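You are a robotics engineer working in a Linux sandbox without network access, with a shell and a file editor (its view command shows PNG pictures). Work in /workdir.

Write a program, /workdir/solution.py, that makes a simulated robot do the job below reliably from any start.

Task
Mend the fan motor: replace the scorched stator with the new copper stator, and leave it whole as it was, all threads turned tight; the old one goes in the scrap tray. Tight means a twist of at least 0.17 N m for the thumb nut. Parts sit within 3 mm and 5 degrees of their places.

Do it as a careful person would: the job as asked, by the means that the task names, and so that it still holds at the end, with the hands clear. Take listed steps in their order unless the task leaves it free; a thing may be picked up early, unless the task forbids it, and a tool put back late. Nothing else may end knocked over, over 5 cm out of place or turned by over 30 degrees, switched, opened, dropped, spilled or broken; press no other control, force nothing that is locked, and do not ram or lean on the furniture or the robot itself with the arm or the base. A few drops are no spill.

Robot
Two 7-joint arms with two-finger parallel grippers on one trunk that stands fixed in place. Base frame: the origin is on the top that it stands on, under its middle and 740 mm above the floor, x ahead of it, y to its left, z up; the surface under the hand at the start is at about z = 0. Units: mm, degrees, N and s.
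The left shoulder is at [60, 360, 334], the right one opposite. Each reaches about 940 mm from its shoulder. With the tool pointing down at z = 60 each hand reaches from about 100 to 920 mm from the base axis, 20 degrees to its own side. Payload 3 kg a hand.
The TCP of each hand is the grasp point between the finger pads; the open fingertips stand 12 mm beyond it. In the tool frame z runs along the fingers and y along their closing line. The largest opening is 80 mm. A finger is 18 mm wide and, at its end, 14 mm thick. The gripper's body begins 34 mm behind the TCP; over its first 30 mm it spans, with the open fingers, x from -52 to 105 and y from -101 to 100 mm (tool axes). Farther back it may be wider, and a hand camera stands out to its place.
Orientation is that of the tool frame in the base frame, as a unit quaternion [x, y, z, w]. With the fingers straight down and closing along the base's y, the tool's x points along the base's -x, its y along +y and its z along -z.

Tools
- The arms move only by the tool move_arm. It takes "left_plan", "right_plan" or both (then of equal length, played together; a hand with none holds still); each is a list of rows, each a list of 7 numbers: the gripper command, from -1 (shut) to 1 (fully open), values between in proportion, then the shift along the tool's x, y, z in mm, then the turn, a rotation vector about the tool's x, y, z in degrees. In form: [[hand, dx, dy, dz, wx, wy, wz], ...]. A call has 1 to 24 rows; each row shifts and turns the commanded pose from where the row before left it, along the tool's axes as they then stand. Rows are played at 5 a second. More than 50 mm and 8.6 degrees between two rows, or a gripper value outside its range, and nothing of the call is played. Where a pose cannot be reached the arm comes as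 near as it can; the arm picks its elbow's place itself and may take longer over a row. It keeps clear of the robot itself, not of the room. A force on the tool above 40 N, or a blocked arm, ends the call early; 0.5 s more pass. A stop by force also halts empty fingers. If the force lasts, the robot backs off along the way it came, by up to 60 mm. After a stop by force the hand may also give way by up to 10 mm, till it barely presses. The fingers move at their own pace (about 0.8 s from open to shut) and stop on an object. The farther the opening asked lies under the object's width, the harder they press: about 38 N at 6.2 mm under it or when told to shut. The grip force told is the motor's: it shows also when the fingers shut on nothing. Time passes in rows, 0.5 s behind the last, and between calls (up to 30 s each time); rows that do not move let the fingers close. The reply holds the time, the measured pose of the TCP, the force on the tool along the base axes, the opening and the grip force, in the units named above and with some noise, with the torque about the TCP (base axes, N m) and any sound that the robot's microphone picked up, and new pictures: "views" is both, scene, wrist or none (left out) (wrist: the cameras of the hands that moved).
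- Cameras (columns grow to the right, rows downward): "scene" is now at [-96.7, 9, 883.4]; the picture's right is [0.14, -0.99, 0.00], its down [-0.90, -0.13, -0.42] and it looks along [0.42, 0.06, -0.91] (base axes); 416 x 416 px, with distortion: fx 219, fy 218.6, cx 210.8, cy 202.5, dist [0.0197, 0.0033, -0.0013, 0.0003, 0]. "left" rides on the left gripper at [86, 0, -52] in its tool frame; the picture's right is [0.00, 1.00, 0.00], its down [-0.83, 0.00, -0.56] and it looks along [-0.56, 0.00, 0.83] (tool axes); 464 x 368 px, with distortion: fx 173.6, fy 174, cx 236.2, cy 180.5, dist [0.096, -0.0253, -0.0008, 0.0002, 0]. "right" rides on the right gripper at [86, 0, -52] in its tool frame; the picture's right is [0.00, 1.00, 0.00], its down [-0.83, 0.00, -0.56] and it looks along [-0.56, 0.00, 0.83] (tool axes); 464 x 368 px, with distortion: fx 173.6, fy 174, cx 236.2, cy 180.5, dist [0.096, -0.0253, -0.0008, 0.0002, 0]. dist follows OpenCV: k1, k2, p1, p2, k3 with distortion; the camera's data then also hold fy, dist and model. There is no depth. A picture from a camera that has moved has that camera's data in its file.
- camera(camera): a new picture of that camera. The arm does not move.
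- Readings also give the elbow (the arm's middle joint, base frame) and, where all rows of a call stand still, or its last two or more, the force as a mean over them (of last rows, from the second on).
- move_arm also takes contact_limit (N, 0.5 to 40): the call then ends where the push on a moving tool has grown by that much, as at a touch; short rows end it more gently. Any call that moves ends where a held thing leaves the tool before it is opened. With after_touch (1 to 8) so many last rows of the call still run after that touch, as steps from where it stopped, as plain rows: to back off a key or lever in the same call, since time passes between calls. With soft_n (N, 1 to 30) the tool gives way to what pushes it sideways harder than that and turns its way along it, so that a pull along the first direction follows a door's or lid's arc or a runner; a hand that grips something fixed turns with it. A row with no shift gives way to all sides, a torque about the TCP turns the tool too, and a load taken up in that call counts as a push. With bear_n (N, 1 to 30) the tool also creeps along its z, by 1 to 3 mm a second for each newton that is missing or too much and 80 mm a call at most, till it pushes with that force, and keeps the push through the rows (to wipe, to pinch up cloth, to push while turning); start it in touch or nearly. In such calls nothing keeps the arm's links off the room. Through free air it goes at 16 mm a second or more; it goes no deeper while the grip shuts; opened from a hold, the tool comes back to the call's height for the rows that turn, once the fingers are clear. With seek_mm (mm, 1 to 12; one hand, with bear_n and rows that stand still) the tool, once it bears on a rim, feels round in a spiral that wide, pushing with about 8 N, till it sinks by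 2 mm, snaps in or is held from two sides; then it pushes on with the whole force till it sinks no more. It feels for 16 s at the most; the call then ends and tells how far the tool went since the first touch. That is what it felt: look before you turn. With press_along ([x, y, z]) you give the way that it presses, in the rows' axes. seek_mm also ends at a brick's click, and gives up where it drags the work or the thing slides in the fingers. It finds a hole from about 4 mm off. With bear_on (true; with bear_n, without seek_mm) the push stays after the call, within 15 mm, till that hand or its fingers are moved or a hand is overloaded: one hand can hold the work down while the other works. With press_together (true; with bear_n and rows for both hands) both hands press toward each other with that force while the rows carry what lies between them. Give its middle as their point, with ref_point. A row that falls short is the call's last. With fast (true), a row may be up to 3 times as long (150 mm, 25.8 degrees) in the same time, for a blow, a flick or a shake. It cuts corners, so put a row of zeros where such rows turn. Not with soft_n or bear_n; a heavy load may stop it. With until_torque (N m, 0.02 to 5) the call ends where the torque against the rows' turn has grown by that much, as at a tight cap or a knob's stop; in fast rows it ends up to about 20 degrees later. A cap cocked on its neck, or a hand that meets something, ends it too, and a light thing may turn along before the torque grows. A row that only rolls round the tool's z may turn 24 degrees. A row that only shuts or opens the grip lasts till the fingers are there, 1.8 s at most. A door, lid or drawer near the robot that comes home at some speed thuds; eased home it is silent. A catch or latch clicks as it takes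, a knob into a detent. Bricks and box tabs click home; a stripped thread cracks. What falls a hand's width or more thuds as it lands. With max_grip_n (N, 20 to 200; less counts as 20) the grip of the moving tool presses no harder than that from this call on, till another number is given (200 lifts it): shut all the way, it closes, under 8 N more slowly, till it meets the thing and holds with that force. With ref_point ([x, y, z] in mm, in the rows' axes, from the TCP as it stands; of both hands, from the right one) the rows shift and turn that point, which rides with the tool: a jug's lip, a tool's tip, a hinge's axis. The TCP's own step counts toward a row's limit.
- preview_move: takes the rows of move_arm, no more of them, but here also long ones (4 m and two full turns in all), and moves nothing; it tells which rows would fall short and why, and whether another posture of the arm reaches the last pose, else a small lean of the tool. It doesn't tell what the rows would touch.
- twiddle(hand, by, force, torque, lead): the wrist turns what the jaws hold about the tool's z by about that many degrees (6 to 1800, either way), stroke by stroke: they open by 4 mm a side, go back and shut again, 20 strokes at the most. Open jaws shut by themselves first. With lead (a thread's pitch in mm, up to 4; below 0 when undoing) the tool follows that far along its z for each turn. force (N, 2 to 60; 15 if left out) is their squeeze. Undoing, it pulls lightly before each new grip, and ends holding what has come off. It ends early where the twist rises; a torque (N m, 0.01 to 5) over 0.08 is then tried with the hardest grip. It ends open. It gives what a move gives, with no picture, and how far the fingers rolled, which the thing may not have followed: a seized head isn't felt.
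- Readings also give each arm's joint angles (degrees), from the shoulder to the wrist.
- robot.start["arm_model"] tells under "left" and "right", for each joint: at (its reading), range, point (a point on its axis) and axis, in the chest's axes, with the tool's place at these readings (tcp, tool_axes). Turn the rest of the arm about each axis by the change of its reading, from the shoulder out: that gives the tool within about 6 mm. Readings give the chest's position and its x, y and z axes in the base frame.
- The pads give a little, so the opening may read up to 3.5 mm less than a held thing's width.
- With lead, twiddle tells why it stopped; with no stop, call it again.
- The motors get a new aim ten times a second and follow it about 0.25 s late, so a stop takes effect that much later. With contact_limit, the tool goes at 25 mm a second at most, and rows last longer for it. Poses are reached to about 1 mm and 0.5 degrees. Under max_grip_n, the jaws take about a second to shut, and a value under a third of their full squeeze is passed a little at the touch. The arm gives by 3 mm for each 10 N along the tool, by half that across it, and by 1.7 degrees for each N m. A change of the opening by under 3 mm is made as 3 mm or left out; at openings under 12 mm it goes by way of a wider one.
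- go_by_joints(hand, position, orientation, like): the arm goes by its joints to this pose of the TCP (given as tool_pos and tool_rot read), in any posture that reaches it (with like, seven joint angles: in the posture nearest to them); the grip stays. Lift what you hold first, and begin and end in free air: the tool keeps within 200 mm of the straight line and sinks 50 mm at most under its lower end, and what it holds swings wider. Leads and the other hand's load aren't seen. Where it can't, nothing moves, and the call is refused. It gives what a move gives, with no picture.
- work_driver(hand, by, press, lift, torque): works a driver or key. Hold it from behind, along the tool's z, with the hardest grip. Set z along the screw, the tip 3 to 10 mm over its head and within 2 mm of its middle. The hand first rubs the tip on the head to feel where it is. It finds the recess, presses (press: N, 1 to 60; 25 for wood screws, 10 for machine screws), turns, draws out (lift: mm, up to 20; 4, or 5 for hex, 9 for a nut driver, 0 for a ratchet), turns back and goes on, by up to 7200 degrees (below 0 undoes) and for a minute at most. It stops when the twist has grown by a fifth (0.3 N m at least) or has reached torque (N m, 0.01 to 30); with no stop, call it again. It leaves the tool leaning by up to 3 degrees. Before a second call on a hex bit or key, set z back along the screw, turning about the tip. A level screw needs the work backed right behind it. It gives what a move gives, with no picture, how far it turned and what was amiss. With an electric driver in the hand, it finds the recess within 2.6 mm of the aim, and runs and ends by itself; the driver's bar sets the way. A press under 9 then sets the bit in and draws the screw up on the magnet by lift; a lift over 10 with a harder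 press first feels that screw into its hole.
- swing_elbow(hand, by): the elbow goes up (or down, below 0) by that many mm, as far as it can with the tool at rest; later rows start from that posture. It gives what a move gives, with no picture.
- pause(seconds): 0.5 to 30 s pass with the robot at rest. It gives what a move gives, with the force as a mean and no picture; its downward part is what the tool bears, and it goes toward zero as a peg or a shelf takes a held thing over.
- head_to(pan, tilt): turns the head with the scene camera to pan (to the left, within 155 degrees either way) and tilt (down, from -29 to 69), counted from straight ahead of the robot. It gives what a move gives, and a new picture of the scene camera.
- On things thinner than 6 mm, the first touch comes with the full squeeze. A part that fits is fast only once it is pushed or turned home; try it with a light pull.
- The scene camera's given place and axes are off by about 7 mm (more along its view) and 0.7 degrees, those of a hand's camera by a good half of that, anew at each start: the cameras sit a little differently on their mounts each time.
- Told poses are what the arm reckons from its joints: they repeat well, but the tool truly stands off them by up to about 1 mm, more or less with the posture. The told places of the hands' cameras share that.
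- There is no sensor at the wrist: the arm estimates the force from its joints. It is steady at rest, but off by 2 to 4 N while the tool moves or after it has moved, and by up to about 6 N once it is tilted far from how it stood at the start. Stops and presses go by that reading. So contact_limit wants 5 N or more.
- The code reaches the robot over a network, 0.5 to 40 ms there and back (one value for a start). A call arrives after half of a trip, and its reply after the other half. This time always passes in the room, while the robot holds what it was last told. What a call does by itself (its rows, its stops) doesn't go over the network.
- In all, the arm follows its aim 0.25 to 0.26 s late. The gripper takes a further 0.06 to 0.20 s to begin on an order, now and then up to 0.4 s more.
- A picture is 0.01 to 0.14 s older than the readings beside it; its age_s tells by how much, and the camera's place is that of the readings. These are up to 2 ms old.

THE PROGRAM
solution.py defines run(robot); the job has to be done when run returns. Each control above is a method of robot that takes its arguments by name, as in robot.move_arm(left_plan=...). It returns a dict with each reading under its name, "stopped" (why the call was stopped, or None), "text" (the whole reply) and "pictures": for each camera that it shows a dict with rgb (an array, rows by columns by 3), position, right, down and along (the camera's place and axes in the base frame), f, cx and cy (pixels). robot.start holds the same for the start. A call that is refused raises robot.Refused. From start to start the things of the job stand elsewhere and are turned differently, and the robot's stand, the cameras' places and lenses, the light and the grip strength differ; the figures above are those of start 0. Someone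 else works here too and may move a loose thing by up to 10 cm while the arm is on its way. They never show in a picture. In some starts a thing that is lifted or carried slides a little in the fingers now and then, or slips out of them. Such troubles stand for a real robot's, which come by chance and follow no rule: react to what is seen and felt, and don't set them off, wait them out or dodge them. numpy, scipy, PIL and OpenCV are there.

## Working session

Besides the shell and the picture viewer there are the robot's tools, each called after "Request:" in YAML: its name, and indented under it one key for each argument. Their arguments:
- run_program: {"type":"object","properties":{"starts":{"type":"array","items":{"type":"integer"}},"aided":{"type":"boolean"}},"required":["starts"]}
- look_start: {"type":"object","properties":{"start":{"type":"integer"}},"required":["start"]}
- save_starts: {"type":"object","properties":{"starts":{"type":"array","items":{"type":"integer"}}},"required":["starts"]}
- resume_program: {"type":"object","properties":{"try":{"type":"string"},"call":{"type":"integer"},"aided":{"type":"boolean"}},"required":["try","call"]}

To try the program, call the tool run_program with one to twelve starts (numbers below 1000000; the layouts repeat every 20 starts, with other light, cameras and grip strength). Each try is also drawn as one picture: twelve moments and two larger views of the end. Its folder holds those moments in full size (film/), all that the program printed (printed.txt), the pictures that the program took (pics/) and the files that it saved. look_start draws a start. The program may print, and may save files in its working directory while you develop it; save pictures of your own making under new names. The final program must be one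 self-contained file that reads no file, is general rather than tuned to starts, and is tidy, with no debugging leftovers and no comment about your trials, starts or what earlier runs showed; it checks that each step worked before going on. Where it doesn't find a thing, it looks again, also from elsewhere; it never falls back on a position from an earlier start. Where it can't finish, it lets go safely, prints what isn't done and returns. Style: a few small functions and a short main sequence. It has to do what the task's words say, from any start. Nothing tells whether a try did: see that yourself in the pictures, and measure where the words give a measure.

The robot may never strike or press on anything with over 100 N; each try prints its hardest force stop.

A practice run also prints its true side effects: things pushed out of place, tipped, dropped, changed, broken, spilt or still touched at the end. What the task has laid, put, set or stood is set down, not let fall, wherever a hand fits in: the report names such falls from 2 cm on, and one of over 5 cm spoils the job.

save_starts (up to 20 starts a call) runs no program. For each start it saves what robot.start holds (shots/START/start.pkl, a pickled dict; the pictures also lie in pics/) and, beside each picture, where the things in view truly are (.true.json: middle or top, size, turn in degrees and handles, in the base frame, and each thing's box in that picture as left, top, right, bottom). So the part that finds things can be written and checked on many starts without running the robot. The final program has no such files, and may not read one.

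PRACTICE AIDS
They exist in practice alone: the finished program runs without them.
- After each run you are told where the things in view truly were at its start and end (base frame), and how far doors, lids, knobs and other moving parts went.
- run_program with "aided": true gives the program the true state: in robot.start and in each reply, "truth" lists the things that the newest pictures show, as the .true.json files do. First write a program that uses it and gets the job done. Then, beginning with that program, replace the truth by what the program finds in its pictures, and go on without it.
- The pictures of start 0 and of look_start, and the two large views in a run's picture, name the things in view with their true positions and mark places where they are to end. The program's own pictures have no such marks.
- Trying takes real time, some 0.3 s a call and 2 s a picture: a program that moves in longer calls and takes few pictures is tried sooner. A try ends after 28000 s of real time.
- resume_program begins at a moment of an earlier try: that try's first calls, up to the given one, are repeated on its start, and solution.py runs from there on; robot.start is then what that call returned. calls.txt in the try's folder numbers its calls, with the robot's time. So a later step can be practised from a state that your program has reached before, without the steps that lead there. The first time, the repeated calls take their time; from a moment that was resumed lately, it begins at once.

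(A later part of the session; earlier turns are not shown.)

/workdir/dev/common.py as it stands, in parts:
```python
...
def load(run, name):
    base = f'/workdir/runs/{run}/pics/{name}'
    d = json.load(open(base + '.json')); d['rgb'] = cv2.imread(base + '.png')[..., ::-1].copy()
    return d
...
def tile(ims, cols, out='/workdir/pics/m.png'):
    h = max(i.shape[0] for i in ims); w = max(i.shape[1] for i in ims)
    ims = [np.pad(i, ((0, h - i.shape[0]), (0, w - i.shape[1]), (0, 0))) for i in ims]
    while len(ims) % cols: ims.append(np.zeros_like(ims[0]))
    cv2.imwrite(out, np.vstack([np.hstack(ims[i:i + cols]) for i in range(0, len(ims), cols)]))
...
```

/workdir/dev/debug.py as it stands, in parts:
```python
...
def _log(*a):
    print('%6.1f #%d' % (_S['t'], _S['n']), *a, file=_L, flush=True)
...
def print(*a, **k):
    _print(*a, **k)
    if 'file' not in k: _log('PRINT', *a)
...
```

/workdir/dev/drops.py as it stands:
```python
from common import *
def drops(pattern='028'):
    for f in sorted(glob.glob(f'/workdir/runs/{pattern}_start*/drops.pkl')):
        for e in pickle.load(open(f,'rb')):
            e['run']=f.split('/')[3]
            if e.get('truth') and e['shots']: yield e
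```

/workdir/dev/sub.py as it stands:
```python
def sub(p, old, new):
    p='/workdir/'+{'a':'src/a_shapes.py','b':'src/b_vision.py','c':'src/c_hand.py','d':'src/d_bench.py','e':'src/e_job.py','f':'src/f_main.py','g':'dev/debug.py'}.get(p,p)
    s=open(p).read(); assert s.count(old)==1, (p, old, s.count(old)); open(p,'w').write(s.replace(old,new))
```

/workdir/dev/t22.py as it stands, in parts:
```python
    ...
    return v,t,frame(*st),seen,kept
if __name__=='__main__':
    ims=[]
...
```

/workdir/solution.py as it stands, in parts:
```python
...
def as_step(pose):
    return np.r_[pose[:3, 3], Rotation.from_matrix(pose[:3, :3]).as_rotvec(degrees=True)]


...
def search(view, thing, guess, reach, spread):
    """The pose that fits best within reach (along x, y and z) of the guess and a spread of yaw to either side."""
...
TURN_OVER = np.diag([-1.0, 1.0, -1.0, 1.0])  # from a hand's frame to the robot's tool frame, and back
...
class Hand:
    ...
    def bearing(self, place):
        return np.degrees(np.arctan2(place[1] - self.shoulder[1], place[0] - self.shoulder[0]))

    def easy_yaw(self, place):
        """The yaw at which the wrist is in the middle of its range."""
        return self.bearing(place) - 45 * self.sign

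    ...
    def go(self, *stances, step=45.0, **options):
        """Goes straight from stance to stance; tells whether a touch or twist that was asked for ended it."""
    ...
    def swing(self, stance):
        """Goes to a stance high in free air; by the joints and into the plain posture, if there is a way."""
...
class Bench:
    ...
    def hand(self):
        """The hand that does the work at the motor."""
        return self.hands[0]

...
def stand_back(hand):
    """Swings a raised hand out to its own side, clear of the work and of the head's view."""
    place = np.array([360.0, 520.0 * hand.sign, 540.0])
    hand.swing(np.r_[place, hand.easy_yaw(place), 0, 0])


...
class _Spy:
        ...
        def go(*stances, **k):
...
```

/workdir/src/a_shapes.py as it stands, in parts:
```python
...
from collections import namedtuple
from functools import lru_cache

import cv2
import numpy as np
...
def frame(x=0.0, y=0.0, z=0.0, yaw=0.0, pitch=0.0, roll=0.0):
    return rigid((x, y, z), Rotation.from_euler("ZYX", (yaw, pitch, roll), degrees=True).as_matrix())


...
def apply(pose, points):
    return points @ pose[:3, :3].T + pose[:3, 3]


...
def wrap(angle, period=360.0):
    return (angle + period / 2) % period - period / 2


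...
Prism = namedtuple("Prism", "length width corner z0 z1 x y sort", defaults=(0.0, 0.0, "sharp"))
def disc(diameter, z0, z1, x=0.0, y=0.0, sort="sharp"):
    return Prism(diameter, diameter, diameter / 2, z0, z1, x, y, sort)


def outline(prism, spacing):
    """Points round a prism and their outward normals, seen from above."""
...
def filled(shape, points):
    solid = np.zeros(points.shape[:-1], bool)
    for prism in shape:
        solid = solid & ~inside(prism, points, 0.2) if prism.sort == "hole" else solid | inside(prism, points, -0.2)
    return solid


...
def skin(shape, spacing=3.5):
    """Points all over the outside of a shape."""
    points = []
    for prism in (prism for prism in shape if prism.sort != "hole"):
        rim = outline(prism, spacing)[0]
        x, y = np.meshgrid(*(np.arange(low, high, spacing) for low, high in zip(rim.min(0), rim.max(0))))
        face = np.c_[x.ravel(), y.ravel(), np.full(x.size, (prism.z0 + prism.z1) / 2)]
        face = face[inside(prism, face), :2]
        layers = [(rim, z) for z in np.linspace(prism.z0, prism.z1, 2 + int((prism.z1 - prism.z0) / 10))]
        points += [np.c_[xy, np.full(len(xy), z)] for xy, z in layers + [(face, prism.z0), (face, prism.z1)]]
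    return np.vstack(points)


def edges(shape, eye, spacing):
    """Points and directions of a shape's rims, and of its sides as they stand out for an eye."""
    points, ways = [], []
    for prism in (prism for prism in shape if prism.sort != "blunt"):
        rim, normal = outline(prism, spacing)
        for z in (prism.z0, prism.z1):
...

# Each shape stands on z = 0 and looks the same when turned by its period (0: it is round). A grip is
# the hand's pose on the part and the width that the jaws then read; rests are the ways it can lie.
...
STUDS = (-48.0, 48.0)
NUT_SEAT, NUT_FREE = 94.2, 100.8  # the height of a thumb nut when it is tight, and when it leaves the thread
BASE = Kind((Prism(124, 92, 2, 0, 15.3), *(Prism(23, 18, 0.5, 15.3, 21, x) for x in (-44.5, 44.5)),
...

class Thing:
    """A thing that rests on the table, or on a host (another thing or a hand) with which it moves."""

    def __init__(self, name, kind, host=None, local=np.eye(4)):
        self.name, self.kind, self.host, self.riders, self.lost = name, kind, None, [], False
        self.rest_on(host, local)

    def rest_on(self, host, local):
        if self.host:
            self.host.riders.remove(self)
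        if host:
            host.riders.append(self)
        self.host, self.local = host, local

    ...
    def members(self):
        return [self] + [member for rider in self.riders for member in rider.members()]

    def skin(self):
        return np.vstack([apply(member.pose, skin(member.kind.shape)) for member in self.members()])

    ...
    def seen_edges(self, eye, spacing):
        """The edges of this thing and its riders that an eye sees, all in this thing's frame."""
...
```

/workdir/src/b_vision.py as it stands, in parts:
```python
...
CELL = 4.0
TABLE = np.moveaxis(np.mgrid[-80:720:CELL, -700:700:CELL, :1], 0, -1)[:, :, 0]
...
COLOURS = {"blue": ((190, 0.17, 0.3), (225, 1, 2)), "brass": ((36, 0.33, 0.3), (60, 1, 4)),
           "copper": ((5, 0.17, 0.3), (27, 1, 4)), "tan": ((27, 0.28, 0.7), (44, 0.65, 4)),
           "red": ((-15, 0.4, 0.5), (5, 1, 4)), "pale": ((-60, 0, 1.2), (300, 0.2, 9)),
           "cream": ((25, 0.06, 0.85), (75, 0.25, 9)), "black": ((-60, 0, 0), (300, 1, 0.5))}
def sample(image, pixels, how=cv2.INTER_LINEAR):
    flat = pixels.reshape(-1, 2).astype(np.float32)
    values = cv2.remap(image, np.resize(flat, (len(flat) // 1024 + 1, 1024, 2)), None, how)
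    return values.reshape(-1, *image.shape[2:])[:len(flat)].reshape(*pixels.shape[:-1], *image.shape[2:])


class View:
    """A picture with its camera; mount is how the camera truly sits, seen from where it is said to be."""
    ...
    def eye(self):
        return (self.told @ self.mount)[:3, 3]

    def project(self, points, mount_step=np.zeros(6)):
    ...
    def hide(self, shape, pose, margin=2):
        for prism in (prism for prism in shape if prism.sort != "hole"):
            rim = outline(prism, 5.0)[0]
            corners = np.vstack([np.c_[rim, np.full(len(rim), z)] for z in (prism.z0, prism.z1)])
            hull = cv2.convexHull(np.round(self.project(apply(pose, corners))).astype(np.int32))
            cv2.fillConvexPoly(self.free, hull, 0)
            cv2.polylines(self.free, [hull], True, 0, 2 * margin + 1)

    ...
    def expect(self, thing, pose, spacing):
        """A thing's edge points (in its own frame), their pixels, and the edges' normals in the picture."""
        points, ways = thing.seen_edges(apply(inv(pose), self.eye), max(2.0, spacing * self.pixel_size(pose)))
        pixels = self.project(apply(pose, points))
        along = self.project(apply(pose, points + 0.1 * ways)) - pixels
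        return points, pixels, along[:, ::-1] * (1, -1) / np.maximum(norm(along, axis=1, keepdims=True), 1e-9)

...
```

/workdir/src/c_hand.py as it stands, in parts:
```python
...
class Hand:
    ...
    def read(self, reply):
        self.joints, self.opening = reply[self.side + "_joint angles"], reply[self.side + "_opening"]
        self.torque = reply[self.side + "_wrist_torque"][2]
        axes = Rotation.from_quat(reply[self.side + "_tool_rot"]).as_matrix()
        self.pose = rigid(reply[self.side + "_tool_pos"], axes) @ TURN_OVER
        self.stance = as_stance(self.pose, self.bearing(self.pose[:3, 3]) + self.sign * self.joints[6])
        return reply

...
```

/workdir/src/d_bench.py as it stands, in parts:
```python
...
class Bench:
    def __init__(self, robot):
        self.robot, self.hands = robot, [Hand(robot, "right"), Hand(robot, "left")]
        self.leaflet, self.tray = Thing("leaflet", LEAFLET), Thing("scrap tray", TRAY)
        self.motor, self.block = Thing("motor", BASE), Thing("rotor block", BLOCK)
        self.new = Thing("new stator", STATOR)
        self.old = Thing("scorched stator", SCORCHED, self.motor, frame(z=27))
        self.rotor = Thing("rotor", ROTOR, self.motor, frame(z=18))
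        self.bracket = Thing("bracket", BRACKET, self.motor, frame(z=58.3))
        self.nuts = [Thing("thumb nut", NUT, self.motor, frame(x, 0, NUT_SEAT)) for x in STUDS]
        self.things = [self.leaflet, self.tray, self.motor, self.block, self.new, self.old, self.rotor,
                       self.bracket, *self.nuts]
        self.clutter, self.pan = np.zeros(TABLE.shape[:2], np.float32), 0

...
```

```bash
cd /workdir && cp -r src src_v028 && cat > dev/e1.py <<'E'
from sub import sub
sub('a','''    points = []
    for prism in (prism for prism in shape if prism.sort != "hole"):
        rim = outline(prism, spacing)[0]
        x, y''','''    points, rise = [], min(10, 3 * spacing)
    for prism in shape:
        rim = outline(prism, spacing)[0]
        x, y''')
sub('a','int((prism.z1 - prism.z0) / 10))]','int((prism.z1 - prism.z0) / rise))]')
sub('a','''for xy, z in layers + [(face, prism.z0), (face, prism.z1)]]
    return np.vstack(points)
''','''for xy, z in layers + [(face, prism.z0), (face, prism.z1)]]
    points = np.vstack(points)
    return points[filled(shape, points[:, None] + list(product((-0.6, 0.6), repeat=3))).any(1)]


@lru_cache(maxsize=None)
def middle_of(shape):
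    return np.array([0, 0, max(prism.z1 for prism in shape) / 2])
''')
sub('a','from functools import lru_cache\n','from functools import lru_cache\nfrom itertools import product\n')
s=open('/workdir/src/a_shapes.py').read()
a=s.index('# Each shape stands on z = 0'); b=s.index('class Thing:')
s=s[:a]+'''# Each shape stands on z = 0 and looks the same when turned by its period (0: it is round). It can rest
# on the table at each of its tilts. A pinch is a pose of the hand on a part and the width that the jaws
# then read; the first is the usual one, the others are for a part that has fallen.
Kind = namedtuple("Kind", "shape colour period tilts pinches", defaults=((0,), ()))
Pinch = namedtuple("Pinch", "pose width")
STUDS = (-48.0, 48.0)
NUT_SEAT, NUT_FREE = 94.2, 100.8  # the height of a thumb nut when it is tight, and when it leaves the thread
BASE = Kind((Prism(124, 92, 2, 0, 15.3), *(Prism(23, 18, 0.5, 15.3, 21, x) for x in (-44.5, 44.5)),
             Prism(66.8, 66.8, 1, 15.3, 40), Prism(57.6, 57.6, 0.5, 35, 40, sort="hole"),
             disc(47.5, 15.3, 35, sort="hole"), disc(20, 15.3, 24), disc(9, 15.3, 24, sort="hole"),
             *(disc(10.3, 21, 88, x) for x in STUDS), *(disc(6, 88, 104, x) for x in STUDS)), "blue", 180)
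STATOR = Kind((disc(47, 0, 39.5, sort="blunt"), Prism(56, 56, 5.6, 9.2, 31.7)), "copper", 90, (0, 90),
              (Pinch(frame(-10, 0, 27), 56), Pinch(frame(z=20), 56)))
SCORCHED = STATOR._replace(colour="black")
ROTOR = Kind((disc(8, 0, 19), disc(30.4, 19, 43), disc(14, 43, 59, sort="blunt"), disc(44.5, 50, 51.5),
              disc(8, 59, 106)), "grey", 0, (0, 78), tuple(Pinch(frame(z=z), 8) for z in (86, 76, 96)))
COLLAR = Kind((disc(17.5, 0, 10.5), disc(8.8, 0, 10.5, sort="hole")), "brass", 0, (0, 90),
              (Pinch(frame(z=13.5), 17.5), Pinch(frame(z=5), 17.5)))
BRACKET = Kind((*(Prism(8, 19, 0.5, 0, 30, x) for x in (-29, 29)), Prism(120, 40, 8.3, 30, 36), disc(26, 36, 48.5),
                disc(10, 30, 48.5, sort="hole"), *(disc(7.6, 30, 36, x, sort="hole") for x in STUDS)),
               "grey", 180, (0, 90, 180),
               (Pinch(frame(z=35.5), 40), Pinch(frame(z=46, yaw=90), 26), Pinch(frame(29, 0, 12, yaw=90), 8)))
NUT = Kind((disc(16, 0, 5.2), disc(23.6, 5.2, 14.2), disc(6.5, 0, 14.2, sort="hole")), "brass", 0, (0, 90, 180),
           (Pinch(frame(z=16), 23), Pinch(frame(z=9.5), 23)))
BLOCK = Kind((Prism(70.2, 70.2, 3.5, 0, 20), disc(9.4, 2, 20, sort="hole")), "tan", 90)
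TRAY = Kind((Prism(115, 115, 3, 0, 22), Prism(109, 109, 1, 4, 22, sort="hole")), "red", 90)
LEAFLET = Kind((Prism(304, 420, 1, -1, 0),), "cream", 360, (-60.5,))


'''+s[b:]
open('/workdir/src/a_shapes.py','w').write(s)
E
cd dev && python3 e1.py && cat > p1.py <<'E'
# prototype of the search for a fallen part
from drops import *
COLOURS['grey'] = ((-60, 0, 0), (300, 0.25, 9))
RANDOM = np.random.default_rng(0)

def pixel_colours(view):
    pixels = view.project(TABLE)
    rgb, seen = sample(view.rgb, pixels), sample(view.free, pixels, cv2.INTER_NEAREST) > 0
    middle = seen & (norm(TABLE - (260, 0, 0), axis=-1) < 330)
    tint = np.median(rgb[middle], axis=0) if middle.any() else np.float32(100)
    colours = cv2.cvtColor(view.rgb / tint, cv2.COLOR_RGB2HSV)
    colours[..., 0] = wrap(colours[..., 0] - 120) + 120
    return colours

@lru_cache(maxsize=None)
def aspects(shape):
    k = np.arange(150) + 0.5
    z = 1 - 2 * k / len(k)
    sides = np.c_[np.sqrt(1 - z * z) * np.cos(2.4 * k), np.sqrt(1 - z * z) * np.sin(2.4 * k), z]
    lone = Thing("", Kind(shape, None, 0))
    seen = [np.hstack(lone.seen_edges(middle_of(shape) + 200 * side, 2.0)) for side in sides]
    lines = np.array([lines[RANDOM.permutation(np.linspace(0, len(lines) - 1, 64).astype(int))] for lines in seen])
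    return sides, lines[..., :3], lines[..., 3:]

class Clue:
    def __init__(self, view, known, part):
        self.view, size = view, view.free.shape
        def spots(points):
            return tuple(np.clip(np.round(view.project(points)[:, ::-1]).astype(int), 0, np.subtract(size, 1)).T)
        points = np.vstack([apply(m.pose, skin(m.kind.shape, 1.2)) for t in known for m in t.members()])
        depth = np.full(size, 1e4, np.float32)
        np.minimum.at(depth, spots(points), norm(points - view.eye, axis=1))
        self.depth = cv2.erode(depth, np.ones((3, 3))) * view.free
        points = np.vstack([apply(t.pose, view.expect(t, t.pose, 1.0)[0]) for t in known])
        new = view.free.copy()
        new[spots(points[norm(points - view.eye, axis=1) < self.depth[spots(points)] + 8])] = 0
        new = cv2.erode(new, np.ones((3, 3)))
        col = cv2.inRange(pixel_colours(view), *np.float64(COLOURS[part.kind.colour]))
        r = 2 + 12 * (part.kind.colour == 'copper')
        col = cv2.dilate(col, np.ones((2 * r + 1, 2 * r + 1))) > 0
        grain = view.grain * (new * (0.3 + 0.7 * col)).astype(np.float32)[..., None]
        self.new = new
        self.fields = {b: np.dstack([cv2.GaussianBlur(grain, (0, 0), b), self.depth]) for b in (2.5, 1.5, 0.6)}

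def likeness(clues, shape, poses, blur, count):
    sides, points, ways = aspects(shape)
    total = seen = 0
    axes = poses[:, :3, :3]
    for clue in clues:
        view = clue.view
        side = ((np.einsum('nij,ni->nj', axes, view.eye - poses[:, :3, 3]) - middle_of(shape)) @ sides.T).argmax(1)
        p = points[side, :count] @ axes.transpose(0, 2, 1) + poses[:, None, :3, 3]
        px = view.project(p)
        du, dv = np.moveaxis(view.project(p + ways[side, :count] @ axes.transpose(0, 2, 1)) - px, -1, 0)
        a, b, depth = np.moveaxis(sample(clue.fields[blur], px, cv2.INTER_NEAREST), -1, 0)
        vis = norm(p - view.eye, axis=-1) < depth + 6
        total += (vis * (a * (dv * dv - du * du) - b * 2 * du * dv) / (du * du + dv * dv + 1e-9)).sum(1)
        seen += vis.sum(1)
    return total / np.maximum(seen, 0.7 * count * len(clues))

def cells(points):
    index = np.round((points[..., :2] - TABLE[0, 0, :2]) / CELL).astype(int)
    return tuple(np.moveaxis(np.clip(index, 0, np.subtract(TABLE.shape[:2], 1)), -1, 0))
def relief(clouds):
    points, heights = np.vstack(clouds), np.zeros(TABLE.shape[:2], np.float32)
    np.maximum.at(heights, cells(points), points[:, 2])
    return heights

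def rigids(places, axes):
    poses = np.tile(np.eye(4), (len(places), 1, 1)); poses[:, :3, 3], poses[:, :3, :3] = places, axes
    return poses

def tumbles(part, heights, near, count):
    shape = part.kind.shape
    free = RANDOM.random(count) < 0.6
    tilt = np.where(free, np.degrees(np.arccos(RANDOM.uniform(np.cos(np.radians(min(180, max(part.kind.tilts) + 25))), 1, count))), RANDOM.choice(part.kind.tilts, count))
    axes = Rotation.from_euler('ZXZ', np.c_[RANDOM.uniform(0, 360, count), tilt, free * RANDOM.uniform(0, 360, count)], degrees=True).as_matrix()
    places = np.c_[near + RANDOM.normal(0, 1, (count, 2)) * np.where(free, 45, 70)[:, None], np.zeros(count)] - axes @ middle_of(shape)
    pts = skin(shape, 3.5); pts = pts[RANDOM.permutation(len(pts))[:80]]
    p = pts @ axes.transpose(0, 2, 1) + places[:, None]
    places[:, 2] += (heights[cells(p)] - p[..., 2]).max(1)
    return rigids(places, axes)

def locate(clues, part, heights, near, N=30):
    shape = part.kind.shape
    batches = []
    for _ in range(N):
        poses = tumbles(part, heights, near, 8000)
        batches.append(poses[np.argsort(-likeness(clues, shape, poses, 2.5, 20))[:100]])
    poses = np.vstack(batches)
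    mid = frame(*middle_of(shape)); size = norm(skin(shape) - middle_of(shape), axis=1).max()
    for blur, shake in ((2.5, 4), (2.5, 3), (2.5, 3), (1.5, 2), (1.5, 2), (1.5, 1.5), (1.5, 1), (0.6, 1), (0.6, 0.7), (0.6, 0.5)):
        K = 8 if len(poses) > 500 else 24
        steps = RANDOM.normal(0, shake, (len(poses), K, 6)) * RANDOM.random((len(poses), K, 1)); steps[:, 0] = 0
        steps = steps.reshape(-1, 6)
        kids = np.repeat(poses, K, 0) @ mid @ rigids(steps[:, :3], Rotation.from_rotvec(steps[:, 3:] * 1.5 / size).as_matrix()) @ inv(mid)
        scores = likeness(clues, shape, kids, blur, 32 if blur > 2 else 64).reshape(-1, K)
        poses = kids.reshape(-1, K, 4, 4)[np.arange(len(scores)), scores.argmax(1)]
        order = np.argsort(-scores.max(1))[:int(0.6 * len(poses))]
        poses, top = poses[order], scores.max(1)[order]
    return poses, top

KINDS = {'leaflet': LEAFLET, 'scrap tray': TRAY, 'motor': BASE, 'rotor block': BLOCK, 'new stator': STATOR, 'scorched stator': SCORCHED, 'rotor': ROTOR, 'bracket': BRACKET, 'thumb nut': NUT}
def scene(e):
    things = {i: Thing(n, KINDS[n], None, p) for i, (n, p, h) in e['things'].items()}
    for i, (n, p, h) in e['things'].items():
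        if h:
            host = [t for t in things.values() if t.name == h][0]
            things[i].rest_on(host, inv(host.pose) @ p)
    part = things.pop(e['index'])
    if part.kind is not ROTOR: Thing('collar', COLLAR, things[6], frame(z=59))
    return part, [t for t in things.values() if not t.host]
def views_of(e, tag):
    out = []
    for t, pic, hp, op in e['shots']:
        if t == tag:
            v = View(pic, e['mount']); v.free[318:] = 0
            v.hide(tuple(p for s in (-1, 1) for p in (Prism(18, 15, 1, -12, 6, 0, s * (round(op / 2) + 7.5)), Prism(22, 28, 1, 6, 34, 0, s * (round(op / 2) + 19)))), hp, 1)
            out.append(v)
    return out
if __name__ == '__main__':
    ims = []
    for n, e in enumerate(drops()):
        if n % 2 != int(sys.argv[1]): continue
        t0 = time.time()
        part, known = scene(e)
        clues = [Clue(v, known, part) for v in views_of(e, 'last')]
        if not clues: continue
        heights = cv2.erode(relief([t.skin() for t in known]), np.ones((2, 2)))
        poses, top = locate(clues, part, heights, e['last'][:2, 3])
        t = e['truth']; c = apply(poses[0], middle_of(part.kind.shape))
        far = norm(poses[:, :3, 3] + poses[:, :3, :3] @ middle_of(part.kind.shape) - c, axis=1) > 8
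        print(n, e['run'][9:], part.name, len(clues), 'err', (c - t['centre']).round(1), 'tilt', round(np.degrees(np.arccos(poses[0][2, 2]))), t['tilt'], 'score %.2f' % top[0], 'next %.2f' % (top[far].max() if far.any() else 0), '%.0fs' % (time.time() - t0), flush=True)
E
export OMP_NUM_THREADS=1 OPENBLAS_NUM_THREADS=1; (python3 p1.py 0 > /tmp/a0 2>&1 & python3 p1.py 1 > /tmp/a1 2>&1; wait); sort -n /tmp/a0 /tmp/a1
```

```text
0 0 thumb nut 3 err [ 0.8 -1.3 -1.2] tilt 15 0 score 0.89 next 0.00 7s
1 0 thumb nut 3 err [0.8 0.3 3.4] tilt 13 0 score 0.73 next 0.00 7s
2 0 bracket 3 err [ 4.3 -0.8 -0.3] tilt 87 90 score 0.56 next 0.46 7s
3 0 rotor 1 err [-2.1  0.3 20.4] tilt 5 0 score 0.52 next 0.46 3s
4 10 rotor 3 err [1.7 0.3 0.2] tilt 0 0 score 0.54 next 0.00 7s
5 10 scorched stator 3 err [ 0.2 -0.8 -2. ] tilt 14 153 score 0.62 next 0.00 6s
6 11 bracket 3 err [ 0.8 -0.1 -0.9] tilt 178 180 score 0.57 next 0.49 6s
7 11 rotor 1 err [-19.3 -23.6   0.4] tilt 101 78 score 0.58 next 0.53 3s
8 11 scorched stator 3 err [ 0.3  0.2 -1.5] tilt 2 180 score 0.69 next 0.54 6s
9 12 thumb nut 3 err [-1.7  1.4 -2.3] tilt 17 0 score 0.82 next 0.00 6s
10 12 thumb nut 3 err [-0.2  0.2 -0.6] tilt 9 0 score 0.92 next 0.00 6s
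11 12 bracket 3 err [ 0.7  1.7 -0.1] tilt 3 0 score 0.82 next 0.00 7s
12 12 rotor 3 err [ 39.5 -38.4  31.7] tilt 92 78 score 0.37 next 0.36 6s
13 12 scorched stator 3 err [0.6 4.3 3.1] tilt 6 180 score 0.55 next 0.00 6s
14 16 bracket 3 err [-0.5 -1.5  1.2] tilt 177 177 score 0.45 next 0.45 6s
15 16 rotor 3 err [ 0.1 -0.7  0.6] tilt 0 0 score 0.44 next 0.00 6s
16 18 rotor 1 err [ 2.9  1.1 -3.9] tilt 73 78 score 0.53 next 0.45 3s
17 18 scorched stator 3 err [ 0.9 -1.2 -0.6] tilt 33 33 score 0.48 next 0.00 6s
18 5 bracket 3 err [-1.4 -0.9 -0. ] tilt 2 0 score 0.84 next 0.00 6s
19 6 bracket 3 err [-5.4  2.  -2. ] tilt 92 90 score 0.41 next 0.36 6s
20 6 rotor 3 err [ 2.2  0.8 -1.8] tilt 88 90 score 0.49 next 0.00 6s
21 6 scorched stator 3 err [ 1.  -0.  -2.8] tilt 10 174 score 0.62 next 0.59 6s
22 8 bracket 3 err [0.1 0.8 1.4] tilt 2 0 score 0.58 next 0.39 6s
```

```bash
cd /workdir && python3 -c "
import pickle
s=pickle.load(open('shots/0/start.pkl','rb'))
m=s['arm_model']['right']
print([j['range'] for j in (m['joints'] if isinstance(m,dict) else m)])
" ; cat > dev/x29.py <<'E'

import re
def _run(robot):
    bench = Bench(robot); hand = bench.hands[0]
    for h in bench.hands:
        h.go(np.r_[h.aim[:2], max(h.aim[2], 400.0), h.aim[3:]]); stand_back(h)
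    first = True
    for xy in ((300, -120), (250, 0), (380, 60), (200, 170), (330, 270)):
        place = np.r_[xy, 150.0]
        hand.swing(np.r_[xy, 330, hand.easy_yaw(place), 0, 0])
        b = hand.bearing(place)
        _log('place', xy, round(norm(place[:2] - hand.shoulder)))
        for pitch in (-30, 30, 45, 60):
            out = []
            for roll in range(-140, 141, 28):
                yaw = hand.easy_yaw(place) + roll
                path = [np.r_[xy, 330, yaw, 0, 0], np.r_[xy, 150, yaw, 0, 0], np.r_[xy, 120, yaw, pitch, 0], np.r_[xy, 45, yaw, pitch, 0]]
                poses = [frame(*s) @ TURN_OVER for s in [hand.aim] + path]
                rows = [[-0.15, *map(float, as_step(inv(a) @ b))] for a, b in zip(poses, poses[1:])]
                t = robot.preview_move(right_plan=rows)['text']
                m = re.search(r'\(row (\d+): ([^;]*)', t)
                if first and not m: _log(t[:400]); first = False
                up = frame(*path[-1])[:3, 2]
                out.append('%d:%s' % (wrap(np.degrees(np.arctan2(up[1], up[0])) - b), 'r%s %s' % (m.group(1), m.group(2)[-9:]) if m else 'ok'))
            _log(pitch, ' | '.join(out))
E
git -C /workdir status >/dev/null 2>&1; cat src_v028/[a-e]_*.py dev/debug.py dev/x29.py > solution.py; python3 -m py_compile solution.py
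```

```text
Traceback (most recent call last):
  File "<string>", line 5, in <module>
    print([j['range'] for j in (m['joints'] if isinstance(m,dict) else m)])
                                ~^^^^^^^^^^
KeyError: 'joints'
```

Request:
run_program:
  starts: [0]
  aided: true

```text
start 0: the program ran to its end; ended at 21 s after 229 calls; force stops 0; side effects: none; picture: runs/029_start0/film.png
truly, at the start (base frame, mm): motor base middle [255.0, 141.0, 52.0], turned -132.0 degrees; copper stator middle [314.0, -30.0, 20.0], turned 19.0 degrees; bearing bracket middle [255.0, 141.0, 82.0], turned -132.0 degrees; thumb nut middle [287.0, 176.0, 101.0], turned -132.0 degrees; thumb nut middle [223.0, 105.0, 101.0], turned -132.0 degrees; scorched stator middle [255.0, 141.0, 47.0], turned -132.0 degrees; scrap top [290.0, -170.0, 4.0], turned -90.0 degrees; fan motor leaflet middle [558.0, 180.0, 133.0], turned -100.0 degrees; rotor block middle [360.0, 270.0, 10.0], turned -90.0 degrees; scrap tray middle [290.0, -170.0, 11.0], turned -90.0 degrees
truly, at the end (base frame, mm): motor base middle [255.0, 141.0, 52.0], turned -132.0 degrees; copper stator middle [314.0, -30.0, 20.0], turned 19.0 degrees; rotor middle [255.0, 141.0, 71.0], turned -132.0 degrees; bearing bracket middle [255.0, 141.0, 82.0], turned -132.0 degrees; thumb nut middle [287.0, 176.0, 101.0], turned -132.0 degrees; thumb nut middle [223.0, 105.0, 101.0], turned -132.0 degrees; scorched stator middle [255.0, 141.0, 47.0], turned -132.0 degrees; scrap top [290.0, -170.0, 4.0], turned -90.0 degrees; rotor block middle [360.0, 270.0, 10.0], turned -90.0 degrees; fan motor leaflet middle [558.0, 180.0, 133.0], turned -100.0 degrees
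```

```bash
cd /workdir && grep -v '   \. ' runs/029_start0/log.txt | cut -d' ' -f4- | cut -c1-260; python3 -c "
import pickle
s=pickle.load(open('shots/0/start.pkl','rb'))
m=s['arm_model']['right']; print(m.keys()); print([v['range'] for k,v in m.items() if isinstance(v,dict) and 'range' in v])
" 
```

```text
9.2 #5 place (300, -120) 339
9.2 #6 every row is in reach
9.2 #16 -30 85:ok | 113:ok | 141:ok | 169:ok | -163:ok | -135:ok | -107:ok | -79:ok | -51:ok | -23:ok | 5:ok
9.2 #27 30 -95:ok | -67:ok | -39:ok | -11:ok | 17:ok | 45:ok | 73:ok | 101:ok | 129:ok | 157:ok | -175:r3 s posture
9.2 #38 45 -95:ok | -67:ok | -39:ok | -11:ok | 17:ok | 45:ok | 73:ok | 101:ok | 129:ok | 157:ok | -175:r3 s posture
9.2 #49 60 -95:ok | -67:ok | -39:ok | -11:ok | 17:ok | 45:ok | 73:ok | 101:ok | 129:ok | 157:ok | -175:r3 s posture
#50 place (250, 0) 407
#61 -30 85:ok | 113:ok | 141:ok | 169:ok | -163:ok | -135:ok | -107:ok | -79:ok | -51:ok | -23:ok | 4:ok
#72 30 -95:ok | -67:ok | -39:ok | -11:ok | 17:ok | 45:ok | 73:ok | 101:ok | 129:ok | 157:ok | -175:ok
#83 45 -95:ok | -67:ok | -39:ok | -11:ok | 17:ok | 45:ok | 73:ok | 101:ok | 129:ok | 157:ok | -175:ok
#94 60 -95:ok | -67:ok | -39:ok | -11:ok | 17:ok | 45:ok | 73:ok | 101:ok | 129:ok | 157:ok | -175:r3 shoulder)
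#95 place (380, 60) 528
#106 -30 85:ok | 113:ok | 141:ok | 169:ok | -163:ok | -135:ok | -107:ok | -79:ok | -51:ok | -23:ok | 4:ok
#117 30 -95:ok | -67:ok | -39:ok | -11:ok | 17:ok | 45:ok | 73:ok | 101:ok | 129:ok | 157:ok | -175:ok
#128 45 -95:ok | -67:ok | -39:ok | -11:ok | 17:ok | 45:ok | 73:ok | 101:ok | 129:ok | 157:ok | -175:ok
#139 60 -95:ok | -67:ok | -39:ok | -11:ok | 17:ok | 45:ok | 73:ok | 101:ok | 129:ok | 157:ok | -175:r4 shoulder)
#140 place (200, 170) 548
#151 -30 85:r1 other arm | 113:r1 other arm | 141:r1 other arm | 169:r1 other arm | -163:ok | -135:ok | -106:ok | -79:ok | -51:r1 other arm | -23:r1 other arm | 5:r1 other arm
#162 30 -95:r1 other arm | -67:r1 other arm | -39:r1 other arm | -11:r1 other arm | 17:r3 other arm | 45:r3 other arm | 73:r3 other arm | 101:r3 other arm | 129:r1 other arm | 157:r1 other arm | -175:r1 other arm
#173 45 -95:r1 other arm | -67:r1 other arm | -39:r1 other arm | -11:r1 other arm | 17:r3 other arm | 45:r3 other arm | 73:r3 other arm | 101:r3 other arm | 129:r1 other arm | 157:r1 other arm | -175:r1 other arm
#184 60 -95:r1 other arm | -67:r1 other arm | -39:r1 other arm | -11:r1 other arm | 17:r3 other arm | 45:r3 other arm | 73:r3 other arm | 101:r3 other arm | 129:r1 other arm | 157:r1 other arm | -175:r1 other arm
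#185 place (330, 270) 685
#196 -30 85:r3 other arm | 113:ok | 141:ok | 169:ok | -163:ok | -135:ok | -107:ok | -79:ok | -51:ok | -23:ok | 5:ok
#207 30 -95:ok | -67:ok | -39:ok | -11:ok | 17:ok | 45:ok | 73:r3 other arm | 101:ok | 129:ok | 157:ok | -175:ok
#218 45 -95:ok | -67:ok | -39:r3 stretched | -11:r3 stretched | 17:r3 stretched | 45:r3 other arm | 73:r3 other arm | 101:r3 other arm | 129:r3 other arm | 157:ok | -175:ok
#229 60 -95:ok | -67:ok | -39:r3 stretched | -11:r3 stretched | 17:r3 stretched | 45:r3 other arm | 73:r3 other arm | 101:r3 other arm | 129:r3 other arm | 157:ok | -175:ok
#229 END cpu 0
dict_keys(['at', 'range', 'point', 'axis', 'slides', 'tcp', 'tool_axes'])
[]
```

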